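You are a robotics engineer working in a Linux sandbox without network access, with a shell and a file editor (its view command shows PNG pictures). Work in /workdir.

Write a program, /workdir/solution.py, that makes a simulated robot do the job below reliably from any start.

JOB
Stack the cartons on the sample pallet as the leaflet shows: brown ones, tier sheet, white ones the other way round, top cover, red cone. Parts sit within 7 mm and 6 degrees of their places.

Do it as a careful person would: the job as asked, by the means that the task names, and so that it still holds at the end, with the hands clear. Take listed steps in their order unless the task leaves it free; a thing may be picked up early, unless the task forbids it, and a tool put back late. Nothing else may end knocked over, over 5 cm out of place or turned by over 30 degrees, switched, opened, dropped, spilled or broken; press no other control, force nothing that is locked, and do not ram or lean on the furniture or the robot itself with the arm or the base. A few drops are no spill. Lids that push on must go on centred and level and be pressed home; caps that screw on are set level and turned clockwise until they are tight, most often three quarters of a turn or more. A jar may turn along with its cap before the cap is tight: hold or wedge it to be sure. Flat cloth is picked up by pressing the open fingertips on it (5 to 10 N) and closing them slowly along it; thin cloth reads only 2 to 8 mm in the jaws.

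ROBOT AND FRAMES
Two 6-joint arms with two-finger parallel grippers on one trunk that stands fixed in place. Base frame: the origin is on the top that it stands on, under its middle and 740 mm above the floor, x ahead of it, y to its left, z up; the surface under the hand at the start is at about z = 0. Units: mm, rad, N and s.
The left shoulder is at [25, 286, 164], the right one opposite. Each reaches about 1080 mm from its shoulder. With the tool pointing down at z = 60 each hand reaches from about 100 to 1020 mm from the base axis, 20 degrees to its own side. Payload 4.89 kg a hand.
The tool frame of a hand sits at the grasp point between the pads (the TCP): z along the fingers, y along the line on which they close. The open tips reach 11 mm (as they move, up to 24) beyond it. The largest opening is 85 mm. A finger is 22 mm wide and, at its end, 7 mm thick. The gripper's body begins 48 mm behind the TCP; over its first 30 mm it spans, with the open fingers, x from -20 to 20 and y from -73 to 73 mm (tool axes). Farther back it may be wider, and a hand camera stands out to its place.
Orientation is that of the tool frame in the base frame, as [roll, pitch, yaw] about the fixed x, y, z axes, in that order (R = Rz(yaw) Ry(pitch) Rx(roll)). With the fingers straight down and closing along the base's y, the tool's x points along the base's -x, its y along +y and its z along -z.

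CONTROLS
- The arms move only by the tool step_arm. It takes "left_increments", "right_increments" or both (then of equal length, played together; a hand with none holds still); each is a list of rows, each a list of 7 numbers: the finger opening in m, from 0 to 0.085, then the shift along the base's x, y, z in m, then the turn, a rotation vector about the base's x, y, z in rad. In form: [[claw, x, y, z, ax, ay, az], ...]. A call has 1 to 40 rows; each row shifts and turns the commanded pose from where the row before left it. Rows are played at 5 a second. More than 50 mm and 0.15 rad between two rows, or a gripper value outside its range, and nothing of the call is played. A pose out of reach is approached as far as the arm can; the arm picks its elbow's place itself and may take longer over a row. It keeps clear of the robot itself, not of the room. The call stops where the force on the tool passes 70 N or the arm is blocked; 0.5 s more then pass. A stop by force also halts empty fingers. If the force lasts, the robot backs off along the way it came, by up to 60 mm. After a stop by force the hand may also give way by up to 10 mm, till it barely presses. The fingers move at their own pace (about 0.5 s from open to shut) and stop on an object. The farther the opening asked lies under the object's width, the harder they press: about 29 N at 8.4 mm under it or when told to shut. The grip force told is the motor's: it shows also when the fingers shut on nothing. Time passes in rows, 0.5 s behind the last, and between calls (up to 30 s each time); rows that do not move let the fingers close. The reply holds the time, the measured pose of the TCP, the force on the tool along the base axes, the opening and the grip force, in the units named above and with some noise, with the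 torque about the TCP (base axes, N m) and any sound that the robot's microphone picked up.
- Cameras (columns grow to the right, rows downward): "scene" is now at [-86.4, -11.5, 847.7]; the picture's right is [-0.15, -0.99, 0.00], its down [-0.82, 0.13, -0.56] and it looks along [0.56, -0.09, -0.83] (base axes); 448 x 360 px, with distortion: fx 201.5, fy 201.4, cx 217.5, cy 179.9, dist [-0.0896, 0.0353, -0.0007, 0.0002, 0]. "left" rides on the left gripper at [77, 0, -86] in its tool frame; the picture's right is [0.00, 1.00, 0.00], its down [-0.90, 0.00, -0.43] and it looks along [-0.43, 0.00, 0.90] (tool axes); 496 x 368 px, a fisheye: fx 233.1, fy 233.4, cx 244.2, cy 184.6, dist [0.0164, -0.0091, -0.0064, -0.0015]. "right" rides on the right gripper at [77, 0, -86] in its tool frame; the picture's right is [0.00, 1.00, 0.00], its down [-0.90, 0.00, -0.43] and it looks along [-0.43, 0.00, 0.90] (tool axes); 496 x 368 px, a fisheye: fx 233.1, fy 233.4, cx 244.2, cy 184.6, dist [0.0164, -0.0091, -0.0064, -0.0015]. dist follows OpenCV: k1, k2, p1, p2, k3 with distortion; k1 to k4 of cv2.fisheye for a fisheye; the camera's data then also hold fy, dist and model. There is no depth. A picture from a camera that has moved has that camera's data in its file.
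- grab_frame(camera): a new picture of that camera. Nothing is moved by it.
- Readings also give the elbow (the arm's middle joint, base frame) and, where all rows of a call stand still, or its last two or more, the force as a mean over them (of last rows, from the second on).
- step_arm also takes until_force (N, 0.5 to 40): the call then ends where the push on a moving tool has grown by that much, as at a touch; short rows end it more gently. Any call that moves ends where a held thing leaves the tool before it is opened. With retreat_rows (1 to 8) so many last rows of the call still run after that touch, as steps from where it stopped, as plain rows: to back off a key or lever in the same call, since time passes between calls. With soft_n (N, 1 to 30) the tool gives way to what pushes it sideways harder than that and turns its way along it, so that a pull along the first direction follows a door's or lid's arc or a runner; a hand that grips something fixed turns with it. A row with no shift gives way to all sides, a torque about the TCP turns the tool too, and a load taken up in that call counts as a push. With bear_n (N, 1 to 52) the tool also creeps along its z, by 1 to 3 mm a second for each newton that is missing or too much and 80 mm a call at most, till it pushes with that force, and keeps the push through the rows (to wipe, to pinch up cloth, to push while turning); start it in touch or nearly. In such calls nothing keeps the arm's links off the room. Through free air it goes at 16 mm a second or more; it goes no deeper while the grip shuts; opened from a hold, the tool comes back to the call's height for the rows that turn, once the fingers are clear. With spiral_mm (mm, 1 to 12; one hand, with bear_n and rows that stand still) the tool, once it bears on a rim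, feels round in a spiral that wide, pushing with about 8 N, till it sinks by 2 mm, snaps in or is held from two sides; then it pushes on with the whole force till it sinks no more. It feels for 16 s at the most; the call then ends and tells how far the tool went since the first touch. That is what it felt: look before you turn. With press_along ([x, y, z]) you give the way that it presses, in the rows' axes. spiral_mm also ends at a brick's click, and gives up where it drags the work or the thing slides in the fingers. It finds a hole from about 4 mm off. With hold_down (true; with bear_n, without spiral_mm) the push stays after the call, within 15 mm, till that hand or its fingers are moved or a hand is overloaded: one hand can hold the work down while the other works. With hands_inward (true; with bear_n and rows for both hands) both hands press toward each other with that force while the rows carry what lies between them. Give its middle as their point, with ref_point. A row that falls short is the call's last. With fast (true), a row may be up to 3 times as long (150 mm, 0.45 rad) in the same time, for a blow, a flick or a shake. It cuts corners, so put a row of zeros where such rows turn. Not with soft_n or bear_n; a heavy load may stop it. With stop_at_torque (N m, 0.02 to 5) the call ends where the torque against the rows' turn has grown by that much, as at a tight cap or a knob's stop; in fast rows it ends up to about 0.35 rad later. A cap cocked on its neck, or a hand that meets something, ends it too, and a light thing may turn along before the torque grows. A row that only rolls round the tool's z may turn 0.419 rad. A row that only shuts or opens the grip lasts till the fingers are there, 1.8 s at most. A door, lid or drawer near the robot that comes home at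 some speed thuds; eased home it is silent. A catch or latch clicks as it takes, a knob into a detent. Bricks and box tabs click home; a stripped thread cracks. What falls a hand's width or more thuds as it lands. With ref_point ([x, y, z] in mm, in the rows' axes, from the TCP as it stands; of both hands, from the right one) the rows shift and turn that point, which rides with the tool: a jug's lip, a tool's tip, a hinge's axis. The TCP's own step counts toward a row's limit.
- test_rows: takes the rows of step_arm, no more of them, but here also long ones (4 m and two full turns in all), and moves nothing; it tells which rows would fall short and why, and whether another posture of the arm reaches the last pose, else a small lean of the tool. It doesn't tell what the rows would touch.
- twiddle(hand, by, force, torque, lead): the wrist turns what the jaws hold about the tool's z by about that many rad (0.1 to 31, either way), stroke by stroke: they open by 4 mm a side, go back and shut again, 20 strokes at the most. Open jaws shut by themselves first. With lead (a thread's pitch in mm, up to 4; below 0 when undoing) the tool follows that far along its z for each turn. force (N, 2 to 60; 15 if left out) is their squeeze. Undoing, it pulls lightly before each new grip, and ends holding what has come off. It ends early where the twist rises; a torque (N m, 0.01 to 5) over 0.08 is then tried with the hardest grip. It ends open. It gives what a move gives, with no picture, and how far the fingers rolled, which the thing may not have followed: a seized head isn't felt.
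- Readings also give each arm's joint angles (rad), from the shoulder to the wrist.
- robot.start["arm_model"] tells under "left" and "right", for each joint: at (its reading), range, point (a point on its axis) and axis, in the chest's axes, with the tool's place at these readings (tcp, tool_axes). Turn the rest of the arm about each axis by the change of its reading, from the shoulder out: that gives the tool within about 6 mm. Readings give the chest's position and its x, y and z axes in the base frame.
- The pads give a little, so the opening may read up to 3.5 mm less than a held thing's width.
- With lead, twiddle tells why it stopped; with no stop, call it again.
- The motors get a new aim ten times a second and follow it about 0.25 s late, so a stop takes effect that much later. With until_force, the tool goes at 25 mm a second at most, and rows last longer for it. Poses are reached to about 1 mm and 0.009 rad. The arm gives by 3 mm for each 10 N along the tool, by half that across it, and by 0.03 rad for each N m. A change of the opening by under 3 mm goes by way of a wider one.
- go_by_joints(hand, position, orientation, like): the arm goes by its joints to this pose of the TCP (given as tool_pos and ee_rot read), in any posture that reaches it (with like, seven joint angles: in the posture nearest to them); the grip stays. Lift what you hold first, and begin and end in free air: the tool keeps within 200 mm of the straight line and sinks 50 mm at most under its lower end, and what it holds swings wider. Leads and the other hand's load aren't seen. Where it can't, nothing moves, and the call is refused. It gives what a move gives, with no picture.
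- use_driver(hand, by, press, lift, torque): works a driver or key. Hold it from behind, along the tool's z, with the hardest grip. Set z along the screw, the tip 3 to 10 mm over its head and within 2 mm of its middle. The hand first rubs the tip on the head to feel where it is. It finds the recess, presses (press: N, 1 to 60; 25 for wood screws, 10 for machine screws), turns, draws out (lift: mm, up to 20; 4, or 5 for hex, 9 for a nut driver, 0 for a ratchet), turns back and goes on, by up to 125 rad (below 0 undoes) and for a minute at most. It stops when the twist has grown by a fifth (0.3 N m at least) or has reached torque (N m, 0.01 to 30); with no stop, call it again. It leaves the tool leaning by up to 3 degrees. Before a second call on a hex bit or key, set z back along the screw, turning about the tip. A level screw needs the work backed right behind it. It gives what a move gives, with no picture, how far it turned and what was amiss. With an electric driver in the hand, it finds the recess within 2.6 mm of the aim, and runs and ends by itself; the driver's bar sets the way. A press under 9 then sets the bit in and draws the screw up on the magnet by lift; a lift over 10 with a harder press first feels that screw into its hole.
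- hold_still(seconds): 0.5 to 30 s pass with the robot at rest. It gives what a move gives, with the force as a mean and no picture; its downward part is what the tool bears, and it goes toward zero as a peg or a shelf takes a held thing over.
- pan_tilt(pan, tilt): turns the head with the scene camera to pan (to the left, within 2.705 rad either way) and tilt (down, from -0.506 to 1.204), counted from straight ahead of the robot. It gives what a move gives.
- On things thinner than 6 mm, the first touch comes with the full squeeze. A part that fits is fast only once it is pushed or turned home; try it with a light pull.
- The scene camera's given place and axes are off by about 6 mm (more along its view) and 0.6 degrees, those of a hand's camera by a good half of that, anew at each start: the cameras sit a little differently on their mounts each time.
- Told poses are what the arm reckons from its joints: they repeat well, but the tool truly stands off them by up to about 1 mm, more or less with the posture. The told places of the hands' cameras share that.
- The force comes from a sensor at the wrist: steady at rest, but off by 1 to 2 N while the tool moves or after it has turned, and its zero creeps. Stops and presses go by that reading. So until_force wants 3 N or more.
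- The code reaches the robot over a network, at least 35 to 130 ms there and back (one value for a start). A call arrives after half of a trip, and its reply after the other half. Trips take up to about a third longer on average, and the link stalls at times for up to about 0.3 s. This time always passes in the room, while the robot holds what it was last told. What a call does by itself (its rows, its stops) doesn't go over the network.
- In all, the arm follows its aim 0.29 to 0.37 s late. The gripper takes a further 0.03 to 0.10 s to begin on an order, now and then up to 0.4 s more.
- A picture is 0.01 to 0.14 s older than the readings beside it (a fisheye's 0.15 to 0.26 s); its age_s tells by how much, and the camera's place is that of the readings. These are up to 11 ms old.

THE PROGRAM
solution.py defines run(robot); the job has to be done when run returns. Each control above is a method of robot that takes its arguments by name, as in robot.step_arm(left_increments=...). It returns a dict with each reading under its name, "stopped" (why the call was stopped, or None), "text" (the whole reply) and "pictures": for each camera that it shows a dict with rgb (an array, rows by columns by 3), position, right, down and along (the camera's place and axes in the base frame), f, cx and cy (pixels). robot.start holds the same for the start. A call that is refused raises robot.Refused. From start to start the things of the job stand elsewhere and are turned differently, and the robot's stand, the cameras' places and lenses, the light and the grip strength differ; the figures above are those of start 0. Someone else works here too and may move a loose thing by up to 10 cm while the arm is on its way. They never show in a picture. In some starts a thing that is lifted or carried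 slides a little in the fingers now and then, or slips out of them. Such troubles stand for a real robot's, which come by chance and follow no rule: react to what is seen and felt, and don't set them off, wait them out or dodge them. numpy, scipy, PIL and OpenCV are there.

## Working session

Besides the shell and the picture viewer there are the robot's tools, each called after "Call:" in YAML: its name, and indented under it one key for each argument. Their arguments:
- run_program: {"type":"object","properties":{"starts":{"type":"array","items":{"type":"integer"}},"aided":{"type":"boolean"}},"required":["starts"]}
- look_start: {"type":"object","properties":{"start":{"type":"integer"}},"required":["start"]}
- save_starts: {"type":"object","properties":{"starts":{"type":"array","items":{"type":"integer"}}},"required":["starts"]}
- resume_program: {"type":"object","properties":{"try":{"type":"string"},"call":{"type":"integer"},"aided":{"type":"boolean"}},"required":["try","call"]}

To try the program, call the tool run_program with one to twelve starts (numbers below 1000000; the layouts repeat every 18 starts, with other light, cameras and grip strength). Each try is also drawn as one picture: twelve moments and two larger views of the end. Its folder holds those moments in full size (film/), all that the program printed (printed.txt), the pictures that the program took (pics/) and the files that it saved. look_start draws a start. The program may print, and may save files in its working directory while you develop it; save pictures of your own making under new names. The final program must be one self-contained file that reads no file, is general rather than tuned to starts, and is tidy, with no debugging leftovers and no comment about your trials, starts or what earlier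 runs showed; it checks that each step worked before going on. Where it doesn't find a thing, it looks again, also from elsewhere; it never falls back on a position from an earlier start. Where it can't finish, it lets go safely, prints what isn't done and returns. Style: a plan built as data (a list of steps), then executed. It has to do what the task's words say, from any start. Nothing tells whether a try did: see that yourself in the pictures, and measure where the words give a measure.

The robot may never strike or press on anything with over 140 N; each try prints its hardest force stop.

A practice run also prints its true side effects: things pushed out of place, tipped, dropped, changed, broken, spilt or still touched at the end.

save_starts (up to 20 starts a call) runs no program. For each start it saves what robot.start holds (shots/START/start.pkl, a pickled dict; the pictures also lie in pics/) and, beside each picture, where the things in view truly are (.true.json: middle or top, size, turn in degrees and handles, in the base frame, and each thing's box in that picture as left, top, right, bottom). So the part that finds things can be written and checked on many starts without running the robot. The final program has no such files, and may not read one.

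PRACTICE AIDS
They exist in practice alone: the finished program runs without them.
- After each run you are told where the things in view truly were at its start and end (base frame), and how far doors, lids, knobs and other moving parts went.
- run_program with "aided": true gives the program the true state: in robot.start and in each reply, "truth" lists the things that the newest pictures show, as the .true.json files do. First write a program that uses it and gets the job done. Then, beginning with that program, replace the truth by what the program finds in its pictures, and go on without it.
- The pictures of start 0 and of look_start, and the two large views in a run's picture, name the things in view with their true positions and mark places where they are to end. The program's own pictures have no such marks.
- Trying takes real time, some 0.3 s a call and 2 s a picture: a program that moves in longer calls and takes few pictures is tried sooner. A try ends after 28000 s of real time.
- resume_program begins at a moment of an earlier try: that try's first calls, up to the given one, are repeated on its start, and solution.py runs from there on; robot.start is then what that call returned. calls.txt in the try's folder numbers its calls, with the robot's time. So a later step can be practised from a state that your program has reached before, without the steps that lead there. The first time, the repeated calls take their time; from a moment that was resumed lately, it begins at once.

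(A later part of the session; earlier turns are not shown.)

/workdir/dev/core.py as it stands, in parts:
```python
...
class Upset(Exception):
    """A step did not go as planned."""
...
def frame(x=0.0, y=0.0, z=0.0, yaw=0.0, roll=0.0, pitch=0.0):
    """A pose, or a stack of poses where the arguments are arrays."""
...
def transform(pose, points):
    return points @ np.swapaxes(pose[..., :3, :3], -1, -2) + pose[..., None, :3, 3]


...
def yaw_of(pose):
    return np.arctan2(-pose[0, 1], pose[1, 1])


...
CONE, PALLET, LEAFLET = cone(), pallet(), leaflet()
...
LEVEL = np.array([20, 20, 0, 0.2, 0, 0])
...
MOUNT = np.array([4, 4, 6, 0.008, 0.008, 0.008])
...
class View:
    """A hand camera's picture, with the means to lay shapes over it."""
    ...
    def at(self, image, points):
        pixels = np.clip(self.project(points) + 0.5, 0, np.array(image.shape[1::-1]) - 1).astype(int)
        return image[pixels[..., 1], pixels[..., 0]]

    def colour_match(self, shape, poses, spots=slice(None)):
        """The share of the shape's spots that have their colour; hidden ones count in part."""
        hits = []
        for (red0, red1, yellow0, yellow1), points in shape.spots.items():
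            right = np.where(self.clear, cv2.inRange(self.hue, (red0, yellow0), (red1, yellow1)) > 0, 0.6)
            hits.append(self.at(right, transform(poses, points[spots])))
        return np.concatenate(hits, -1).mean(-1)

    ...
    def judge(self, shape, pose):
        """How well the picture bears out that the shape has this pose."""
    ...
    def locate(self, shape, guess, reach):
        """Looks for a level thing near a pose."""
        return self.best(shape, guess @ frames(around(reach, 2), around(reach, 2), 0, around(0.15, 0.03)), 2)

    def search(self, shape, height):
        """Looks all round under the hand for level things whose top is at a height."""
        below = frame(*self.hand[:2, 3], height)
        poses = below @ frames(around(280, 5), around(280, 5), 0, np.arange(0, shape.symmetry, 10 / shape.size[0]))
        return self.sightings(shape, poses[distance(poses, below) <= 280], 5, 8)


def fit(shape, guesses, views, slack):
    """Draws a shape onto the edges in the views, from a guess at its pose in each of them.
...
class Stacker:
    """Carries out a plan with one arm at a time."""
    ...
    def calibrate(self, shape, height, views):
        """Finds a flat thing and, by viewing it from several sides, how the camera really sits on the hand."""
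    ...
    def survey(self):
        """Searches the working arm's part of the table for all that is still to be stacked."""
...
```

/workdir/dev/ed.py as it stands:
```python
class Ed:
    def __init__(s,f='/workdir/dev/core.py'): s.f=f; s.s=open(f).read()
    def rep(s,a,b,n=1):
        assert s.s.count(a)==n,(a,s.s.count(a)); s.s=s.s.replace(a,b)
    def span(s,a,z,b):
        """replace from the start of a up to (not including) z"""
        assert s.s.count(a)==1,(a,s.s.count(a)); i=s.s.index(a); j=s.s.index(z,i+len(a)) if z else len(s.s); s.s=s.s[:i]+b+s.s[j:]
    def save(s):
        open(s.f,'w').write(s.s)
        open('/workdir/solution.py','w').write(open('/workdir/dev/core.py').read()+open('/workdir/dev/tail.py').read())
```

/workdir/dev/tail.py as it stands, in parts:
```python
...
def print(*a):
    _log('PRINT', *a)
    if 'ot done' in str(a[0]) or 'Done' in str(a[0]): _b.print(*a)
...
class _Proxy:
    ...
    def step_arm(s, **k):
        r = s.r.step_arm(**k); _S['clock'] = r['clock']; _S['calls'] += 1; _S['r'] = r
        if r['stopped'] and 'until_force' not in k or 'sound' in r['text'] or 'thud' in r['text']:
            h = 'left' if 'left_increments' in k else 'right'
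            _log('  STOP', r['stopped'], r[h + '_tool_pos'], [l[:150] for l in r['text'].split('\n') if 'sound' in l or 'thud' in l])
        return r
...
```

View /workdir/runs/022_start87/film.png

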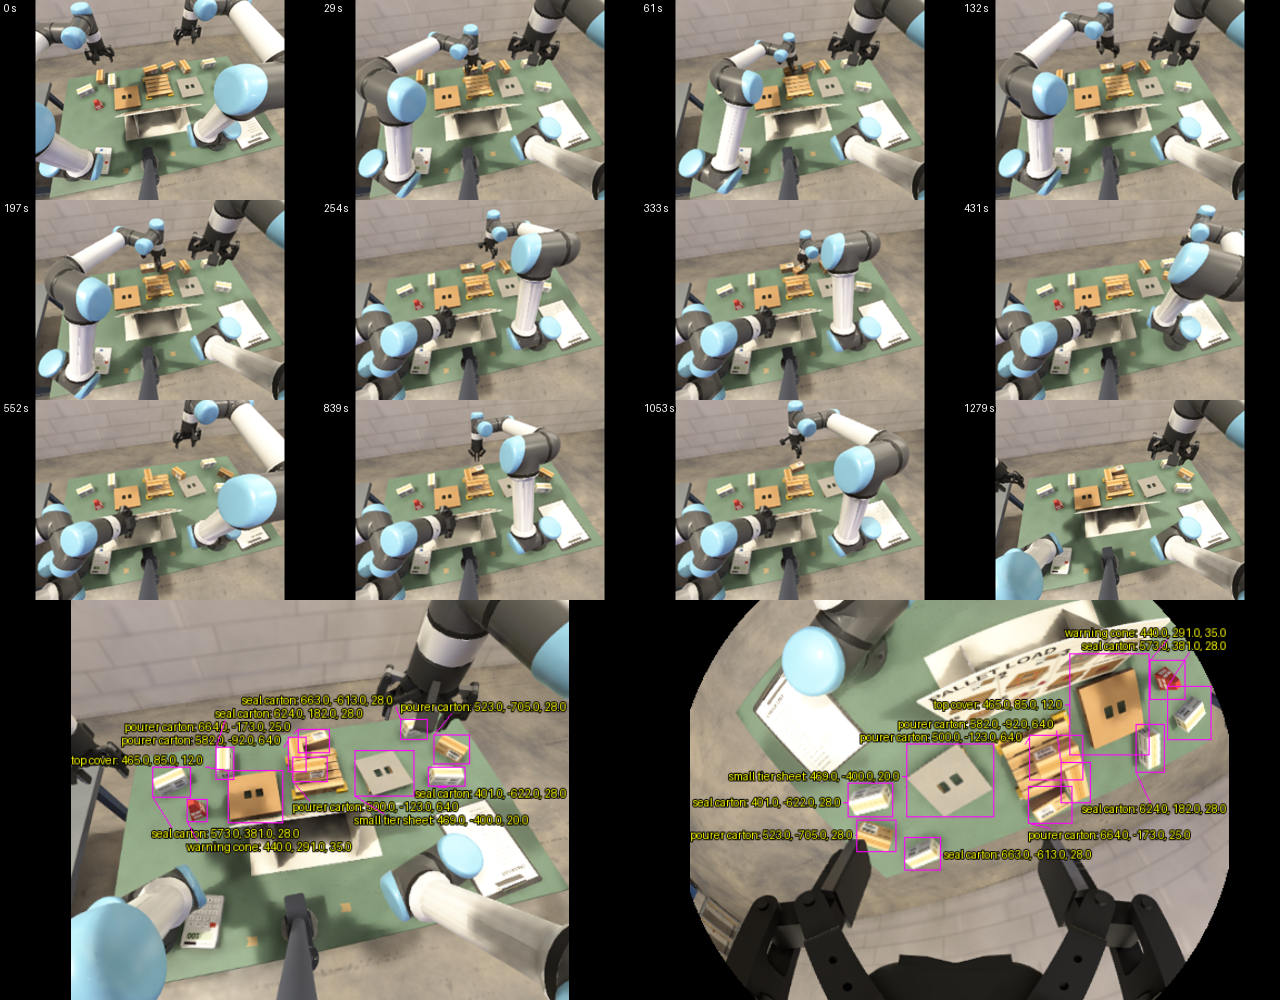

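```bash
cd /workdir; head -12 runs/022_start87/log.txt | cut -c1-190; echo; grep -n -B8 -A12 "does not get" runs/022_start81/log.txt | cut -c1-190; echo; grep -n -B8 -A32 "stopped in row 1 (left" runs/022_start86/log.txt | cut -c1-200 | head -70; grep -h "calib pallet" runs/*/log.txt | sed 's/.*ERR//' | cut -c1-30 | sort | uniq | awk '{printf "%s |", $0} END {print ""}'
```

```text
   4.5 c2 STEP brown carton 1
  29.5 c15     calibrate pic 5 pallet [ 557.  -154.7   36.   179.7    0.     0. ] sup 0.66 ev 50 ERR [37.  -4.7  0.  -0.3] tilt 0
  29.5 c15     calibrate pic 5 pallet [ 552.1 -148.6   36.  -180.     0.     0. ] sup 0.42 ev 4 ERR [32.1  1.4  0.   0. ] tilt 0
  29.5 c15     calibrate pic 5 pallet [ 557.  -154.7   36.   179.7    0.     0. ] sup 0.66 ev 50 ERR [37.  -4.7  0.  -0.3] tilt 0
  29.5 c15     calibrate pic 5 pallet [ 558.5 -145.2   36.   179.9    0.     0. ] sup 0.44 ev 8 ERR [38.5  4.8  0.  -0.1] tilt 0
  29.5 c15     calibrate pic 5 pallet [ 556.6 -142.4   36.   179.5    0.     0. ] sup 0.70 ev 58 ERR [36.6  7.6  0.  -0.5] tilt 0
  29.5 c15     calibrate pic 5 pallet [ 558.1 -148.6   36.   179.7    0.     0. ] sup 0.70 ev 57 ERR [38.1  1.4  0.  -0.3] tilt 0
  29.5 c15     calibrate pic 5 pallet [ 559.3 -150.6   36.   179.8    0.     0. ] sup 0.72 ev 61 ERR [39.3 -0.6  0.  -0.2] tilt 0
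  29.5 c15   calib pallet [ 555.7 -149.8   36.  -180.     0.     0. ] sup 0.00 ev -inf ERR [35.7  0.2  0.   0. ] tilt 0 mount [ 2.2 -0.5 -8.6 -0.3  0.1 -0.1]
  35.2 c17     find pic 6 leaflet [248.1 -91.7   0.   -2.1   0.    0. ] sup 0.76 ev 19 ERR [ 0.1 -0.7 -0.5 -0.1] tilt 0
  35.2 c17   loose tier sheet [ 464.8 -385.5   22.  -179.9    0.     0. ] sup 0.99 ev 71 ERR [-0.2 -0.5  0.   0.1] tilt 0
  35.2 c17   loose top cover [ 464.    85.    23.  -179.9    0.     0. ] sup 0.99 ev 70 ERR [-1.  -0.  -0.5  0.1] tilt 0

25-  63.6 c28     check_hold pic 9 brown carton [657.1  23.7 139.3  55.5  -0.1   0. ] sup 0.93 ev 61 ERR [ 0.1  0.7 -0.2 -0.5] tilt 0 inhand [ 0.1  0.2  8.4 -0.1 -0.3  0.3]
26-  70.3 c31     check_hold pic 10 brown carton [ 463.9 -123.8  149.   -90.1    0.2    0.7] sup 0.84 ev 50 ERR [-0.1 -1.4  0.5 -0.1] tilt 0 inhand [-0.1  0.2  9.  -0.2  0.2  0.6]
27-  75.4 c33     feel True short by [ 0.5 -0.1 10.4] op 49.1 grip 21.4 F [-0.4, 0.1, 0.2] [-0.05, -0.11, -0.01]
28-  80.1 c37     inspect pic 11 brown carton [ 463.2 -123.2   91.   -90.     0.     0. ] sup 0.93 ev 51 ERR [ 0.2 -0.2 -0.5 -0. ] tilt 0
29-  80.1 c37   done x..........
30-  80.1 c37 STEP brown carton 2
31-  86.1 c40     find pic 12 leaflet [ 217.8 -248.1    0.     1.3    0.     0. ] sup 0.87 ev 20 ERR [-1.2 -0.1 -0.5  0.3] tilt 0
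32-  97.0 c42     feel False short by [ 0.1 -0.4  0. ] op 60.5 grip 0.0 F [0.1, 0.2, 0.4] [-0.01, 0.02, 0.0]
33: 100.7 c44 PRINT Upset: the left hand does not get to its goal
34- 103.1 c46   SHORT [ 184.6 -246.   329.1  -87.5   30.8  -27.3] [ 183.8 -249.2  315.1  -88.7   30.   -25.8]
35- 106.4 c47     feel True short by [ 0.1  0.3 15.5] op 3.1 grip 39.4 F [0.7, -0.3, -2.7] [-0.07, 0.18, 0.01]
36- 116.7 c52     find pic 13 leaflet [ 233.7 -233.5    0.     4.     0.     0. ] sup 0.74 ev 16 ERR [-1.3  0.5 -0.5 -0. ] tilt 0
37- 118.9 c54     find pic 14 leaflet [ 234.8 -235.6    0.     3.5    0.     0. ] sup 0.84 ev 22 ERR [-0.2 -1.6 -0.5 -0.5] tilt 0
38- 124.1 c58     inspect pic 15 brown carton [ 463.6 -123.1   91.   -90.     0.     0. ] sup 0.94 ev 52 ERR [ 0.6 -0.1 -0.5  0. ] tilt 0
39- 124.1 c58   done x..........
40- 137.7 c65   scrut brown carton [ 637.8 -319.3   54.4  178.1    0.1    0.2] sup 0.81 ev -inf ERR [ 0.8 -1.4 -1.1  0.1] tilt 0
41- 137.7 c65   scrut brown carton [ 642.8 -399.8   55.   168.6    0.1    0.1] sup 0.81 ev -inf ERR [ 0.9 -1.8 -0.5 -0.4] tilt 0
42- 137.7 c65   scrut brown carton [ 684.6 -157.8   53.7  -86.6   -0.1   -0.2] sup 0.69 ev -inf ERR [ 1.5 -0.9 -1.8 -0.6] tilt 0
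43- 137.7 c65 STEP brown carton 2
44- 171.0 c68     find pic 19 leaflet [ 233.8 -233.8    0.     4.     0.     0. ] sup 0.80 ev 19 ERR [-1.2  0.2 -0.5  0. ] tilt 0
45- 181.6 c70     feel False short by [ 0.2 -0.  -0.2] op 60.1 grip 0.2 F [0.1, -0.5, 0.9] [0.09, 0.04, 0.02]

37- 133.7 c52     check_hold pic 16 brown carton [ 462.9 -124.   148.4  -89.8    0.1    0.6] sup 0.80 ev 42 ERR [-0.1  0.3 -0.1  0.2] tilt 0 inhand [ 1.  -0.6  8.6  0.  -0.   0.7]
38- 138.8 c54     feel True short by [-0.1  0.6 10. ] op 49.2 grip 17.4 F [-0.4, 0.4, -0.5] [-0.03, -0.04, 0.02]
39- 143.6 c58     inspect pic 17 brown carton [ 462.5 -122.5   91.   -90.     0.     0. ] sup 0.90 ev 48 ERR [-0.5 -0.5 -0.5  0. ] tilt 0
40- 143.6 c58   done x..........
41- 143.6 c58 STEP brown carton 2
42- 149.6 c61     find pic 18 leaflet [ 197.9 -163.3    0.     1.     0.     0. ] sup 0.89 ev 22 ERR [-1.1  0.7 -0.5  0. ] tilt 0
43- 160.2 c63     feel False short by [-0.2 -0.   0.1] op 60.5 grip 0.1 F [-0.1, 0.4, 0.4] [-0.02, 0.02, -0.02]
44- 163.7 c65   leaflet lifted F [-0.1, -0.1, -0.3] [-0.02, -0.04, 0.01]
45: 164.4 c66   STOP stopped in row 1 (left hand): the held thing left the tool; the commanded pose is now the measured one [163.7, -163.7, 315.3] []
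46: 164.4 c66 PRINT Upset: stopped in row 1 (left hand): the held thing left the tool; the commanded pose is now the measured one
47- 175.8 c72     find pic 19 leaflet [ 196.9 -159.8    0.     4.2    0.     0. ] sup 0.84 ev 19 ERR [-0.1  0.2 -0.5  0.2] tilt 0
48- 181.0 c76     inspect pic 20 brown carton [ 463.3 -122.    91.   -90.     0.     0. ] sup 0.94 ev 52 ERR [ 0.3  0.  -0.5  0. ] tilt 0
49- 181.0 c76   done x..........
50- 194.5 c83   scrut brown carton [ 667.  -152.6   55.4   86.4   -0.1    0.5] sup 0.78 ev -inf ERR [ 0.1  0.2 -0.1 -0.6] tilt 0
51- 194.5 c83   scrut brown carton [ 637.1 -296.1   54.9 -177.8   -0.3   -0.2] sup 0.77 ev -inf ERR [-0.   0.1 -0.6  0.2] tilt 0
52- 194.5 c83 STEP brown carton 2
53- 226.8 c86     find pic 24 leaflet [ 196.4 -160.2    0.     4.2    0.     0. ] sup 0.85 ev 20 ERR [-0.6 -0.2 -0.5  0.2] tilt 0
54- 237.5 c88     feel False short by [-0.2  0.8 -0.2] op 60.5 grip 0.0 F [-0.3, 0.2, 0.4] [-0.02, -0.01, 0.02]
55- 241.0 c90   leaflet lifted F [-0.3, 0.0, -2.9] [-0.07, 0.1, 0.01]
56- 244.0 c91   STOP stopped in row 12 (left hand): the held thing left the tool; the commanded pose is now the measured one [150.6, 28.6, 314.5] []
57- 244.0 c91 PRINT Upset: stopped in row 12 (left hand): the held thing left the tool; the commanded pose is now the measured one
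58- 255.4 c97     find pic 25 leaflet [200.1 -28.    0.    2.5   0.    0. ] sup 0.85 ev 19 ERR [ 0.1  0.  -0.5 -0.5] tilt 0
59- 266.1 c99     feel False short by [-0.3 -0.3  0.4] op 60.0 grip 0.0 F [0.1, 0.0, 0.0] [0.0, 0.01, 0.01]
60- 269.5 c101   leaflet lifted F [-0.1, 0.4, -3.5] [-0.1, 0.08, -0.04]
61- 275.6 c103     feel True short by [-0.6 -0.5  3.2] op 2.8 grip 32.9 F [0.1, -0.3, -1.9] [0.09, -0.03, 0.07]
62- 285.9 c108     find pic 26 leaflet [ 211.7 -163.6    0.     1.1    0.     0. ] sup 0.86 ev 21 ERR [-0.3  0.4 -0.5  0.1] tilt 0
63- 291.1 c112     inspect pic 27 brown carton [ 463.1 -121.7   91.   -89.8    0.     0. ] sup 0.92 ev 50 ERR [ 0.1  0.3 -0.5  0.2] tilt 0
64- 291.1 c112   done x..........
65- 304.5 c119   scrut brown carton [ 637.2 -296.5   54.5    2.2    0.4    0.2] sup 0.77 ev -inf ERR [ 0.1 -0.3 -1.   0.2] tilt 0
66- 304.5 c119   scrut brown carton [ 667.  -152.6   55.4   86.4   -0.1    0.5] sup 0.78 ev -inf ERR [ 0.1  0.2 -0.1 -0.6] tilt 0
67- 304.5 c119 STEP brown carton 2
68- 337.1 c122     find pic 31 leaflet [ 211.8 -163.4    0.     1.1    0.     0. ] sup 0.87 ev 22 ERR [-0.2  0.6 -0.5  0.1] tilt 0
69- 347.8 c124     feel False short by [0.3 0.3 0.2] op 60.5 grip 0.1 F [0.1, 0.1, -0.1] [-0.03, -0.01, 0.0]
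70- 351.5 c126   leaflet lifted F [0.0, -0.1, -3.0] [-0.03, 0.15, -0.01]
71- 375.4 c139     calibrate pic 36 tier sheet [ 465.8 -387.    22.    -0.3    0.     0. ] sup 0.99 ev 71 ERR [ 0.8 -2.   0.  -0.3] tilt 0
72- 375.4 c139     calibrate pic 36 tier sheet [ 464.  -386.    22.    -0.2    0.     0. ] sup 0.99 ev 71 ERR [-1.  -1.   0.  -0.2] tilt 0
73- 375.4 c139     calibrate pic 36 tier sheet [ 465.8 -387.    22.    -0.3    0.     0. ] sup 0.99 ev 71 ERR [ 0.8 -2.   0.  -0.3] tilt 0
74- 375.4 c139     calibrate pic 36 tier sheet [ 465.8 -385.2   22.    -0.3    0.     0. ] sup 0.98 ev 70 ERR [ 0.8 -0.2  0.  -0.3] tilt 0
75- 375.4 c139     calibrate pic 36 tier sheet [ 466.2 -387.    22.    -0.3    0.     0. ] sup 0.99 ev 71 ERR [ 1.2 -2.   0.  -0.3] tilt 0
76- 375.4 c139     calibrate pic 36 tier sheet [ 466.7 -387.1   22.    -0.2    0.     0. ] sup 0.98 ev 70 ERR [ 1.7 -2.1  0.  -0.2] tilt 0
77- 375.4 c139   calib tier sheet [ 464.9 -385.6   22.    -0.1    0.     0. ] sup 0.00 ev -inf ERR [-0.1 -0.6  0.  -0.1] tilt 0 mount [-0.1  0.5 -0.1 -0.   0.2  0.2]
78- 375.4 c139   loose tier sheet [ 464.9 -385.6   22.    -0.1    0.     0. ] sup 0.99 ev 71 ERR [-0.1 -0.6  0.  -0.1] tilt 0
 [ 0.1  0.1  0.  -0.1] tilt 0  | [ 0.1  0.4 -0.   0. ] tilt 0  | [ 0.1 -0.7  0.  -0.1] tilt 0  | [ 0.2 -0.2  2.6 -0.1] tilt 0  | [ 0.2 -0.8 -0.  -0.1] tilt 0  | [ 0.4  0.1  0.  -0. ] tilt 0  | [ 0.4 -0.2 -3.4 -0. ] tilt 0  | [ 0.5  0.2 -2.2 -0. ] tilt 0  | [ 0.5 -0.1  0.  -0.1] tilt 0  | [ 0.5 -0.5  0.   0. ] tilt 0  | [ 0.6 -0.5  0.  -0. ] tilt 0  | [ 0.7 -0.7 -0.   0. ] tilt 0  | [-0.   0.2  0.  -0.1] tilt 0  | [-0.1  0.   0.   0.1] tilt 0  | [-0.1  0.3 -0.  -0. ] tilt 0  | [-0.1 -0.2  0.   0. ] tilt 0  | [-0.1 -0.2  0.  -0. ] tilt 0  | [-0.1 -0.2  1.4 -0. ] tilt 0  | [-0.1 -0.2  2.7 -0.1] tilt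 0  | [-0.1 -0.4 -0.   0.1] tilt 0  | [-0.2  0.5 -0.   0. ] tilt 0  | [-0.2 -0.4  0.  -0. ] tilt 0  | [-0.3  0.2  0.  -0.1] tilt 0  | [-0.3 -0.5  0.  -0. ] tilt 0  | [-0.4  0.4  0.  -0.1] tilt 0  | [-0.4  0.5  0.  -0. ] tilt 0  | [-0.4  0.5 -0.   0.1] tilt 0  | [-0.4  0.5 -5.4  0.1] tilt 0  | [-0.4  1.2  0.  -0. ] tilt 0  | [-0.4 -0.7  0.  -0.1] tilt 0  | [-0.5  1.3 -0.   0. ] tilt 0  | [-0.5 -0.4  0.  -0. ] tilt 0  | [-0.6 -0.1 -0.  -0.1] tilt 0  | [-0.6 -0.5 -0.  -0.1] tilt 0  | [-0.8  0.   0.  -0. ] tilt 0  | [-0.8  0.  -0.  -0. ] tilt 0  | [0.3 0.  0.  0. ] tilt 0 moun | [0.4 0.1 0.  0. ] tilt 0 moun | [0.5 0.2 2.4 0. ] tilt 0 moun | [35.7  0.2  0.   0. ] tilt 0  |
```

```bash
cd /workdir; cat dev/show.py; python dev/show.py runs/022_start87/pics.pkl 1 3 0 1 2 3 4 5; sed -n 42,50p runs/022_start81/calls.txt | cut -c1-400; cat dev/s5.py
```

```text
import pickle,cv2,numpy as np,sys
P=pickle.load(open(sys.argv[1],'rb')); sc=float(sys.argv[2]); nc=int(sys.argv[3])
idx=[int(a) for a in sys.argv[4:]] or range(len(P))
ims=[]
for i in idx:
    im=cv2.resize(P[i]['rgb'][:,:,::-1],(int(496*sc),int(368*sc)),interpolation=cv2.INTER_CUBIC); cv2.putText(im,f"{i} {P[i].get('tag','')}",(3,16),0,0.55,(0,255,255),1); ims.append(im)
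while len(ims)%nc: ims.append(ims[0]*0)
cv2.imwrite('dev/t.png',np.vstack([np.hstack(ims[i:i+nc]) for i in range(0,len(ims),nc)]))
42 97.0 s step_arm
43 98.7 s step_arm
44 100.7 s step_arm
45 101.8 s step_arm
46 103.1 s step_arm
47 106.4 s step_arm
48 107.9 s step_arm
49 110.0 s step_arm
50 113.1 s step_arm
import sys; sys.path.insert(0,'dev')
from s2 import *
P=pickle.load(open(sys.argv[1]+'/pics.pkl','rb')); sh=eval(sys.argv[2])
V=lambda i:View(P[i],P[i]['hand'],P[i]['opening'],P[i]['mount'])
I=[i for i,p in enumerate(P) if p['tag']=='scrutinise'][::3]
print([(i,round(P[i]['clock'])) for i in I])
for k in map(int,sys.argv[3:]):
    views=[V(i) for i in range(k,k+3)]; out=[]
    for v in [sh.in_full(),*sh.toppled]: out+=triangulate(v,views[1].hand@frame(20),views)
    out.sort(key=lambda s:-s.support)
    T={tuple(t['centre']):t for i in range(k,k+3) for t in P[i]['truth'] if N.get(t['name'])==sh.name and t['tilt']}
    for c,t in T.items():
        print(k,views[1].hand[:3,3],c,t['tilt'])
        for s in [s for s in out if norm(s.middle()[:3,3]-c)<40][:3]: print('    ',s.shape.foot,round(s.support,2),s.middle()[:3,3]-c,round(np.degrees(tilt_of(s.pose))),[(round(float(v.judge(s.shape,s.pose).support),2),round(float(v.colour_match(s.shape,s.pose)),2)) for v in views])
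```

View /workdir/dev/t.png

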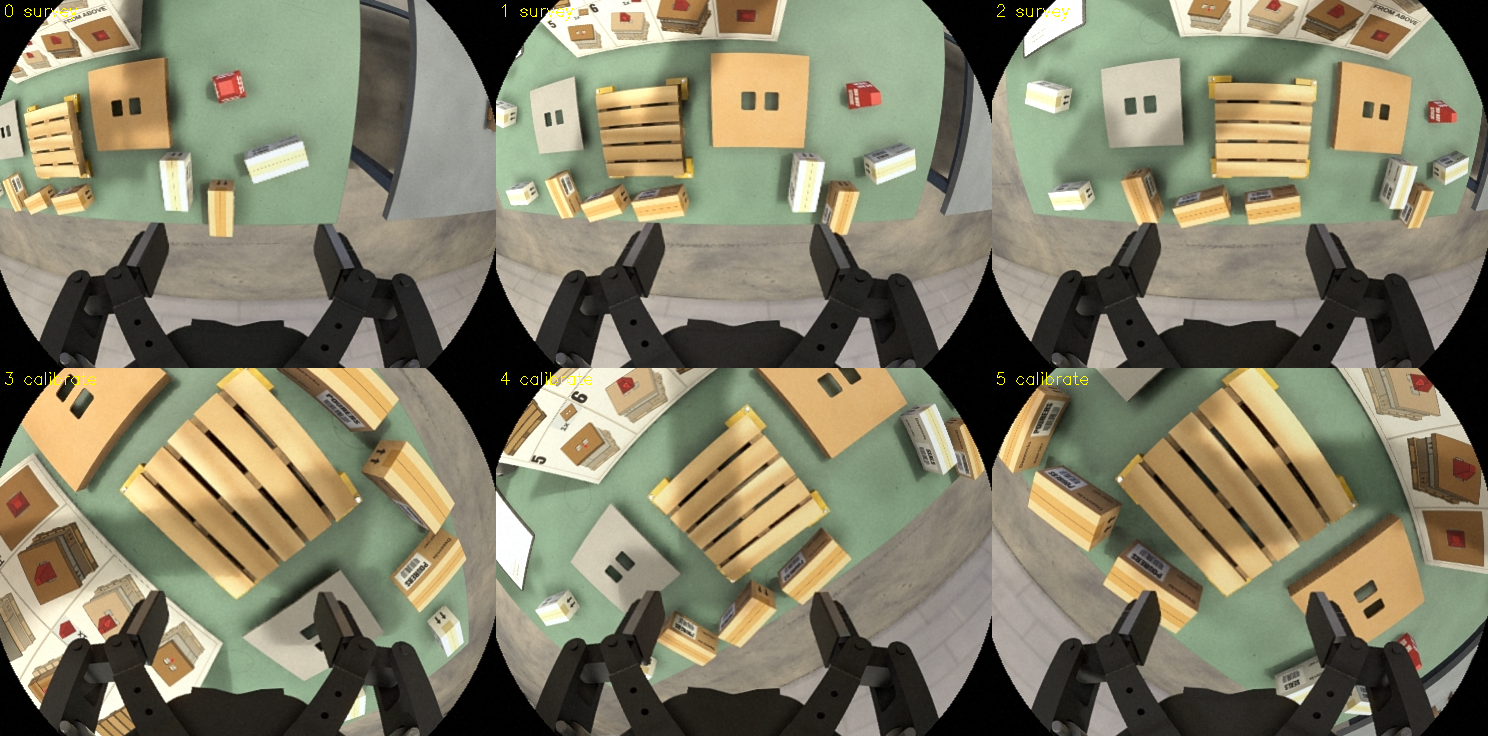

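```bash
cd /workdir; cat > dev/p1.py <<'E'
import sys,pickle; sys.path.insert(0,'dev')
from core import *
np.set_printoptions(linewidth=200, precision=1, suppress=True)
P=pickle.load(open('runs/022_start87/pics.pkl','rb'))
V=lambda i:View(P[i],P[i]['hand'],P[i]['opening'],P[i]['mount'])
def pp(s): return (s.pose[:3,3],round(np.degrees(yaw_of(s.pose)),1),round(s.support,2),round(s.evidence,1))
for i in range(3):
    print(i,*[pp(s) for s in V(i).search(PALLET,36)],sep='\n   ')
T=frame(520,-150,36)
for i in range(6):
    v=V(i); print(i,'true colour',v.colour_match(PALLET,T),pp(v.judge(PALLET,T)),pp(v.locate(PALLET,T,10)), v.at(v.hue,transform(T,list(PALLET.spots.values())[0]))[:1]*100)
print(P[4]['hand'][:3,3])
E
python dev/p1.py 2>&1 | sed 's/np.float64//g; s/array//'
```

```text
0
   (([398.8,  99.3,  36. ]), (179.6), (0.3), (-19.7))
   (([466.1, 100.7,  36. ]), (-0.3), (0.17), (-43.2))
   (([396.6,  96. ,  36. ]), (6.9), (0.25), (-28.0))
   (([389.4,  94.4,  36. ]), (100.0), (0.22), (-35.4))
   (([398.9,  75.7,  36. ]), (179.6), 0, -inf)
   (([471.4, 101.1,  36. ]), (89.8), (0.21), (-36.2))
   (([534.4, 100.8,  36. ]), (-0.3), (0.23), (-33.2))
   (([401.6,  98.8,  36. ]), (3.2), (0.24), (-30.2))
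1
   (([ 521.9, -144.1,   36. ]), (-0.3), (0.78), (72.9))
   (([ 594.2, -148.9,   36. ]), (-0.2), (0.6), (37.6))
   (([ 558.1, -148.7,   36. ]), (-0.3), (0.69), (56.5))
   (([ 521.9, -148.5,   36. ]), (-0.2), (0.79), (74.1))
   (([ 522. , -127.1,   36. ]), (-0.4), (0.69), (54.8))
   (([ 558.2, -144.2,   36. ]), (-0.3), (0.68), (54.6))
   (([ 485.5, -148.4,   36. ]), (-0.3), (0.67), (51.0))
   (([ 594.3, -128.6,   36. ]), (179.8), (0.52), (22.8))
2
   (([ 523. , -150.4,   36. ]), (179.7), (0.82), (80.4))
   (([ 559.3, -150.5,   36. ]), (-0.2), (0.72), (60.6))
   (([ 595.5, -153.3,   36. ]), (-0.1), (0.62), (42.5))
   (([ 595.4, -165.2,   36. ]), (-0.2), (0.56), (29.8))
   (([ 486.7, -150. ,   36. ]), (-0.2), (0.68), (54.4))
   (([ 522.9, -164.9,   36. ]), (179.7), (0.71), (59.3))
   (([ 559.2, -160.6,   36. ]), (-0.3), (0.61), (41.1))
   (([ 595.5, -129.8,   36. ]), (-0.2), (0.51), (20.8))
0 true colour 1.0 (([ 520., -150.,   36.]), (-0.0), (0.63), (44.1)) (array([ 520.7, -141.9,   36. ]), (-0.2), (0.77), (71.0)) [[33.8 18.6]]
1 true colour 1.0 (([ 520., -150.,   36.]), (-0.0), (0.51), (20.9)) (array([ 521.9, -148.5,   36. ]), (-0.2), (0.79), (74.2)) [[37.4 23.1]]
2 true colour 1.0 (([ 520., -150.,   36.]), (-0.0), (0.3), (-18.6)) (array([ 523. , -150.5,   36. ]), (-0.3), (0.82), (81.1)) [[33.7 17.8]]
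3 true colour 1.0 (([ 520., -150.,   36.]), (-0.0), (0.19), (-39.7)) (array([ 515.7, -154.5,   36. ]), (0.0), (0.41), (1.3)) [[34.9 17.8]]
4 true colour 1.0 (([ 520., -150.,   36.]), (-0.0), (0.6), (38.2)) (array([ 520.7, -154.7,   36. ]), (-0.3), (0.66), (50.0)) [[37.4 21.9]]
5 true colour 1.0 (([ 520., -150.,   36.]), (-0.0), (0.28), (-23.7)) (array([ 522.2, -150.8,   36. ]), (-0.3), (0.4), (0.4)) [[36.7 22. ]]
[ 523.1 -151.1  260. ]
```

```bash
cd /workdir; python - <<'E'
import sys; sys.path.insert(0,'/workdir/dev')
from ed import Ed
e=Ed()
e.span('''        guess = close[1].locate(shape, seen.pose, 80).pose
''','''    def survey(self):''','''        pose = seen.pose
        for _ in range(2):  # only a corrected camera tells one slat of the pallet from the next for certain
            guess = max((view.locate(shape, pose, 60) for view in close), key=lambda seen: seen.evidence).pose
            apparent = {view: view.locate(shape, guess, 24) for view in close + views}
            usable = [view for view in apparent if view in close or apparent[view].support > 0.4]
            pose = fit(shape, [apparent[view].pose for view in usable], usable, np.r_[LEVEL, MOUNT])
            mount = inv(close[0].told) @ close[0].pose
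            for view in views:
                view.pose = view.told @ mount
        if min(view.judge(shape, pose).support for view in close) < 0.7:
            raise Upset(f"the views of the {shape.name} disagree")
        arm.mount = mount
        return pose

''')
e.save()
E
cat > dev/p2.py <<'E'
import sys,pickle,glob,time; sys.path.insert(0,'dev')
import core; from core import *
from multiprocessing import Pool
np.set_printoptions(linewidth=200, precision=1, suppress=True)
cv2.setNumThreads(1)
def one(a):
    f,k=a
    P=pickle.load(open(f,'rb'))
    tags=[p.get('tag') for p in P[:6]]
    if tags!=['survey']*3+['calibrate']*3: return None
    rng=np.random.default_rng(abs(hash(f))%1000+k)
    D=frame(*rng.normal(0,[3,3,7,.006,.006,.006])) if k else frame()
    def V(i):
        p=dict(P[i]); T=np.eye(4); T[:3]=np.array([p[key] for key in ("right","down","along","position")]).T; T=T@D
        for j,key in enumerate(("right","down","along","position")): p[key]=T[:3,j]
        return View(p,p['hand'],p['opening'],frame())
    class A:
        n=2
        def bearing(s,p): return 0
        def look(s,*a): s.n+=1; return V(s.n)
    class S: arm=A()
    t=time.time()
    try: pose=Stacker.calibrate(S,PALLET,36,[V(i) for i in range(3)])
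    except Upset as u: return f,k,str(u)
    vs=[V(i) for i in (3,4,5)]
    for v in vs: v.pose=v.told@S.arm.mount
    return f[5:16],k,pose[:2,3]-[520,-150 if pose[1,3]>-175 else -200],S.arm.mount[:3,3],np.array([[v.judge(PALLET,pose@frame(d)).support*100 for v in vs] for d in (0,36.5,-36.5)]).astype(int).ravel(),round(time.time()-t)
if __name__=='__main__':
    fs=sorted(glob.glob('runs/0[12]*/pics.pkl'))
    for r in Pool(2).imap(one,[(f,k) for f in fs for k in map(int,sys.argv[1:])]):
        if r: print(*r,flush=True)
E
OMP_NUM_THREADS=1 OPENBLAS_NUM_THREADS=1 timeout 570 python dev/p2.py 0 1
```

```text
014_start54 0 [-0.8  0. ] [ 0.3  2.4 -6.6] [94 96 94 82 78 78 77 79 81] 11
014_start54 1 [-0.8  0. ] [ -2.1   2.7 -18. ] [94 96 93 77 79 81 82 78 78] 10
014_start55 0 [0.5 0.1] [ 2.7 -1.3  2.1] [94 96 94 81 79 79 75 79 81] 11
014_start55 1 [0.5 0.1] [ 0.3 -0.7 -5.2] [94 96 94 81 79 78 75 79 81] 11
015_start55 0 [0.3 0. ] [ 2.7 -1.5  2. ] [94 96 94 81 80 79 75 78 81] 11
015_start55 1 [0.3 0. ] [-1.1  2.4  0.3] [94 96 94 75 78 81 81 80 79] 10
015_start56 0 [0.1 0.4] [ 3.9  4.5 -4.8] [94 96 93 76 78 78 80 76 75] 11
015_start56 1 [0.1 0.4] [2.3 0.7 7.8] [94 96 93 76 78 78 80 76 75] 12
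015_start57 0 [-0.5 -0.5] [-1.5  4.4  2.1] [94 96 94 81 77 77 75 78 79] 11
015_start57 1 [-0.5 -0.5] [-6.4  2.7  2.5] [94 95 94 80 77 77 75 78 79] 11
015_start58 0 [-0.5  1.3] [-0.8  3.7 -1.4] [94 96 94 76 78 80 79 78 77] 11
015_start58 1 [-0.5  1.3] [ 2.  -2.8  3.6] [94 96 94 79 78 77 76 78 80] 11
015_start59 0 [-0.6 -0.1] [ 2.9  3.1 -3.3] [94 96 94 81 80 78 76 78 79] 12
015_start59 1 [-0.6 -0.1] [  0.7   3.7 -12.9] [94 96 94 81 80 78 76 79 79] 11
015_start60 0 [0.1 0.1] [-0.3 -2.   3.1] [94 96 94 79 75 77 77 79 80] 11
015_start60 1 [0.1 0.1] [ 0.5 -5.1 -6.8] [94 96 94 79 75 76 77 79 80] 10
016_start55 0 [0.5 0.2] [ 2.4 -1.6  2. ] [94 96 94 81 80 79 76 77 81] 11
016_start55 1 [0.5 0.2] [ 0.4 -2.  -5.2] [94 96 94 81 80 79 76 78 81] 11
016_start61 0 [-0.1 -0.4] [-1.   3.8  1. ] [94 96 94 79 77 78 76 80 79] 11
016_start61 1 [-0.1 -0.4] [2.6 5.4 2.7] [94 96 94 79 77 78 76 80 79] 11
016_start62 0 [ 0.7 -0.7] [1.1 6.2 1.7] [94 96 94 81 76 75 79 83 79] 13
016_start62 1 [ 0.7 -0.7] [-1.9  4.3  6.4] [94 96 94 81 76 75 79 83 79] 14
016_start63 0 [-0.1  0.3] [-2.  -1.6 -2.2] [93 95 93 83 77 78 77 78 80] 12
016_start63 1 [-0.1  0.3] [-3.5 -0.3 -6.3] [93 95 93 83 77 77 77 78 80] 11
016_start64 0 [ 0.4 -0.2] [-0.2 -1.5 -4.5] [93 95 93 80 79 77 76 78 79] 11
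016_start64 1 [ 0.4 -0.2] [-0.6 -3.7 -3.5] [93 95 93 76 78 79 80 79 77] 11
016_start65 0 [-0.2  0.5] [ 1.8 -3.3 -1.8] [94 95 93 82 78 77 77 79 80] 12
016_start65 1 [-0.2  0.5] [ 0.8 -2.2 -0.4] [94 95 93 82 78 77 77 79 80] 12
016_start66 0 [-0.1 -0.2] [1.7 5.3 5.4] [93 95 94 74 79 79 81 80 80] 11
016_start66 1 [-0.1 -0.2] [-1.1  3.4  2.1] [93 95 94 81 80 80 74 79 79] 11
016_start67 0 [ 0.2 -0.8] [-1.1 -1.4 -1.3] [94 96 93 79 77 76 76 78 78] 11
016_start67 1 [ 0.2 -0.8] [-3.   0.7 -4.2] [94 96 93 80 77 76 76 78 78] 11
016_start68 0 [-0.4  0.5] [-0.2  1.2 -5.5] [94 96 94 75 78 79 81 76 80] 13
016_start68 1 [-0.4  0.5] [-4.1 -0.2 -7.3] [94 96 94 81 76 80 75 78 79] 14
016_start69 0 [ 0.2 -0.2] [3.9 0.6 2.9] [94 96 94 81 79 78 75 79 80] 12
016_start69 1 [ 0.2 -0.2] [5.2 7.5 2.7] [94 96 94 81 79 78 75 79 79] 11
016_start70 0 [0.5 0.1] [ 3.   1.3 -1.6] [93 95 93 80 77 75 76 79 78] 10
016_start70 1 [0.5 0.1] [ 2.9 -1.1 -4.7] [93 95 93 80 77 75 76 79 78] 10
016_start71 0 [-0.1 -0.2] [-2.4 -0.6  1.4] [94 96 94 81 78 77 77 80 80] 12
016_start71 1 [-0.1 -0.2] [-1.6 -4.8 -7.5] [94 96 93 77 80 80 81 78 77] 11
017_start54 0 [-0.8  0. ] [ 0.4  2.5 -6.5] [94 95 94 81 76 77 76 78 80] 10
017_start54 1 [-0.8  0. ] [-1.3 -1.7 -8.2] [94 95 94 82 77 77 76 78 80] 10
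017_start57 0 [-0.5 -0.4] [-1.7  4.   2.1] [94 96 94 77 80 78 80 77 77] 10
017_start57 1 [-0.5 -0.4] [-5.  -1.2 20. ] [94 96 94 80 77 77 77 80 78] 11
017_start58 0 [-0.4  1.2] [-0.7  3.7 -1.3] [94 96 94 76 78 80 79 78 77] 10
017_start58 1 [-0.4  1.2] [-3.4  3.2  1.7] [94 96 94 79 78 77 76 78 80] 9
017_start62 0 [ 0.6 -0.5] [1.2 5.6 1.7] [94 95 94 80 76 76 78 82 80] 12
017_start62 1 [ 0.6 -0.5] [ 5.7  4.8 14.4] [93 96 94 79 76 77 78 82 80] 13
017_start63 0 [-0.   0.2] [-2.  -1.8 -2.2] [93 95 93 82 76 80 77 78 79] 10
017_start63 1 [-0.   0.2] [-1.5 -4.   3.5] [93 95 93 82 76 80 77 78 79] 10
017_start66 0 [-0.1 -0.2] [1.7 5.4 5.6] [93 95 93 81 80 80 74 78 79] 11
017_start66 1 [-0.1 -0.2] [ 5.   7.5 15. ] [93 95 93 81 80 80 74 77 79] 11
017_start68 0 [-0.4  0.5] [-0.2  1.1 -5.6] [94 96 94 76 77 79 83 76 79] 13
017_start68 1 [-0.4  0.5] [-1.5 -3.4 -8. ] [94 96 94 83 76 79 76 78 79] 13
018_start66 0 [-0.1 -0.2] [1.8 5.5 5.7] [94 95 94 82 80 80 74 78 80] 11
018_start66 1 [-0.1 -0.2] [3.3 5.7 8.2] [94 95 94 82 80 80 74 78 80] 11
018_start68 0 [-0.4  0.4] [-0.3 -0.4 -5.8] [94 95 94 76 77 81 81 75 80] 13
018_start68 1 [-0.4  0.4] [-1.2 -0.6 -1.8] [94 95 94 76 77 81 82 75 80] 14
018_start72 0 [ 0.1 -0.7] [-1.2  2.6 -1.9] [94 95 92 80 77 75 76 78 79] 11
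018_start72 1 [ 0.1 -0.7] [  2.4   3.3 -12.4] [94 95 92 80 77 75 76 78 80] 10
019_start73 0 [-0.3  0.2] [-0.6  4.5 -5.5] [94 95 92 82 80 78 77 80 79] 10
019_start73 1 [-0.3  0.2] [-3.6  2.7 -0.8] [94 95 92 77 80 79 82 80 78] 9
019_start74 0 [-0.4 -0.7] [-1.8  0.8  2.3] [94 96 93 79 77 76 76 80 79] 11
019_start74 1 [-0.4 -0.7] [-3.1 -4.3  8.6] [94 96 93 79 77 76 76 80 79] 11
019_start75 0 [0.4 0.1] [ 0.4 -2.7 -0. ] [95 96 94 79 77 77 76 80 80] 10
019_start75 1 [0.4 0.1] [-0.3 -2.1 13.4] [95 96 94 79 77 77 76 80 80] 10
019_start76 0 [-0.1 -0. ] [ 2.2  3.  -1.4] [93 95 93 79 77 74 75 78 78] 10
019_start76 1 [-0.1  0. ] [  2.4   4.2 -12.4] [93 95 93 76 78 79 79 77 74] 10
021_start90 0 [ 0.5 -0.1] [ 3.8 -2.5 -7. ] [94 96 94 81 77 78 77 78 82] 10
021_start90 1 [ 0.5 -0.1] [  0.9  -0.5 -12.6] [94 96 94 81 77 78 77 78 82] 10
021_start91 0 [-0.3 -0.5] [  2.1   1.1 -10.3] [94 96 93 80 79 79 74 79 78] 9
021_start91 1 [-0.3 -0.5] [ 1.6  6.9 -1.7] [94 95 93 80 79 79 74 79 78] 10
022_start81 0 [-0.2 -0.4] [-0.1  1.  -2.8] [94 96 93 83 79 78 77 80 79] 10
022_start81 1 [-0.2 -0.4] [ 0.7 -2.4  0.2] [94 96 93 77 79 79 83 79 78] 10
022_start84 0 [ 0.5 -0.5] [ 1.7 -0.1 -1.8] [94 96 93 81 80 80 76 80 79] 10
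022_start84 1 [ 0.5 -0.5] [2.6 1.8 5.7] [94 96 93 81 80 81 76 80 80] 11
022_start86 0 [-0.4  0.5] [-1.1  3.8 -5.9] [92 93 93 80 75 79 74 76 79] 13
022_start86 1 [-0.4  0.4] [-5.8  7.3  1.7] [92 93 93 80 75 79 74 76 79] 13
022_start87 0 [-0.8  0.1] [ 2.3 -0.4 -8.3] [94 96 94 77 81 80 81 78 78] 12
022_start87 1 [-0.8  0.1] [1.7 0.2 5.1] [94 96 94 81 78 78 77 81 80] 12
```

```bash
cd /workdir; python - <<'E'
import sys; sys.path.insert(0,'/workdir/dev')
from ed import Ed
e=Ed()
e.rep("for view in close) < 0.7:","for view in close) < 0.8:")
e.save()
E
cat > solution.py <<'E'
def run(robot):
    print(robot.start['text'][:900])
    def go(rows):
        r=robot.step_arm(left_increments=rows); print(r['stopped'],r['left_tool_pos'],r['left_ee_rot'],r['left_contact_force'],r['left_torque'],r['left_joint angles'],[l for l in r['text'].split('\n') if not l.startswith(('left_','right_','chest','head','clock'))][:3])
    print(robot.test_rows(left_increments=[[0,.016,0,.002,0,0,0]]+[[0,0,0,.0187,0,0,0]]*3)['text'])
    go([[0,.016,0,.002,0,0,0]]+[[0]*7]*2)
    for k in range(3): go([[0,0,0,.0187,0,0,0]]+[[0]*7]*2)
E
```

```text
(no output)
```

Call:
resume_program:
  try: "022_start81"
  call: 43
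  aided: true

```text
start 81: the program ran to its end; ended at 104 s after 5 calls; force stops 0; side effects: load leaflet is still touched; picture: runs/023_start81/film.png
truly, at the start (base frame, mm): pourer carton middle [637.0, -318.0, 28.0], turned 178.0 degrees; pourer carton middle [683.0, -157.0, 28.0], turned -86.0 degrees; pourer carton middle [642.0, -398.0, 28.0], turned 169.0 degrees; pourer carton middle [657.0, 23.0, 28.0], turned 55.0 degrees; seal carton middle [644.0, 148.0, 28.0], turned -5.0 degrees; seal carton middle [673.0, -490.0, 28.0], turned 172.0 degrees; seal carton middle [691.0, 307.0, 28.0], turned -62.0 degrees; seal carton middle [473.0, -527.0, 28.0], turned 3.0 degrees; small tier sheet middle [465.0, -385.0, 20.0], turned 90.0 degrees; top cover middle [349.0, 86.0, 12.0], turned -97.0 degrees; warning cone middle [520.0, 312.0, 35.0], turned -143.0 degrees; sample pallet middle [520.0, -150.0, 18.0], turned 90.0 degrees
truly, at the end (base frame, mm): pourer carton middle [637.0, -318.0, 28.0], turned 178.0 degrees; pourer carton middle [683.0, -157.0, 28.0], turned -86.0 degrees; pourer carton middle [642.0, -398.0, 28.0], turned 169.0 degrees; pourer carton middle [463.0, -123.0, 64.0], turned -90.0 degrees; seal carton middle [644.0, 148.0, 28.0], turned -5.0 degrees; seal carton middle [673.0, -490.0, 28.0], turned 172.0 degrees; seal carton middle [691.0, 307.0, 28.0], turned -62.0 degrees; seal carton middle [473.0, -527.0, 28.0], turned 3.0 degrees; small tier sheet middle [465.0, -385.0, 20.0], turned 90.0 degrees; top cover middle [349.0, 86.0, 12.0], turned -97.0 degrees; warning cone middle [520.0, 312.0, 35.0], turned -143.0 degrees; leaflet middle [233.0, -245.0, 176.0], turned 92.0 degrees; sample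 pallet middle [520.0, -150.0, 18.0], turned 90.0 degrees
clock: 98.7
left_tool_pos: [168.0, -249.7, 257.0]
left_ee_rot: [2.571, 0.386, 1.353]
left_contact_force: [-0.5, 0.0, -0.1]
left_mean force: [-0.18, -0.05, 0.06]
left_torque: [0.01, 0.0, 0.07]
left_opening: 2.7
left_gripper_force: 39.2
left_joint angles: [1.337, 0.286, 0.0, 1.766, 2.641, 1.925, -0.445]
left_elbow: [81.0, 302.1, 571.9]
right_tool_pos: [229.9, -262.7, 519.9]
right_ee_rot: [3.14, 0.201, 2.642]
right_contact_force: [0.3, -0.2, -0.4]
right_mean force: [0.26, -0.04, -0.46]
right_torque: [0.02, 0.04, 0.02]
right_opening: 85.0
right_gripper_force: 0.1
right_joint angles: [0.302, -0.606, 0.0, 1.552, 1.087, 1.712, 0.791]
right_elbow: [-172.8, -485.2, 514.0]
left joints allow a turn about the tool's z of: [2.618, -3.491]
chest position: [0.1, -0.2, 163.8]
chest axes: [[1.0, 0.0, 0.0], [0.0, 1.0, 0.0], [0.0, 0.0, 1.0]]
head pan, tilt: [-0.248, 0.866]
every row is in reach
None [184.0, -249.6, 258.5] [2.576, 0.387, 1.354] [-0.4, 0.0, -2.9] [-0.05, 0.08, 0.03] [1.307, 0.286, 0.0, 1.763, 2.646, 1.906, -0.469] ["left joints allow a turn about the tool's z of: [2.443, -3.491]"]
None [184.3, -249.9, 277.8] [2.576, 0.387, 1.354] [0.0, 0.0, -3.7] [-0.07, 0.08, 0.02] [1.307, 0.265, 0.0, 1.735, 2.597, 1.906, -0.469] ["left joints allow a turn about the tool's z of: [2.443, -3.491]"]
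None [184.2, -251.2, 291.7] [2.581, 0.376, 1.356] [-1.4, -4.6, -12.0] [0.17, 0.02, 0.05] [1.309, 0.257, 0.0, 1.702, 2.541, 1.908, -0.469] ["left joints allow a turn about the tool's z of: [2.443, -3.491]"]
None [183.1, -253.5, 300.0] [2.588, 0.365, 1.354] [-3.8, -14.5, -31.6] [0.33, 0.1, -0.04] [1.309, 0.255, 0.0, 1.672, 2.499, 1.902, -0.473] ["left joints allow a turn about the tool's z of: [2.443, -3.491]"]
```

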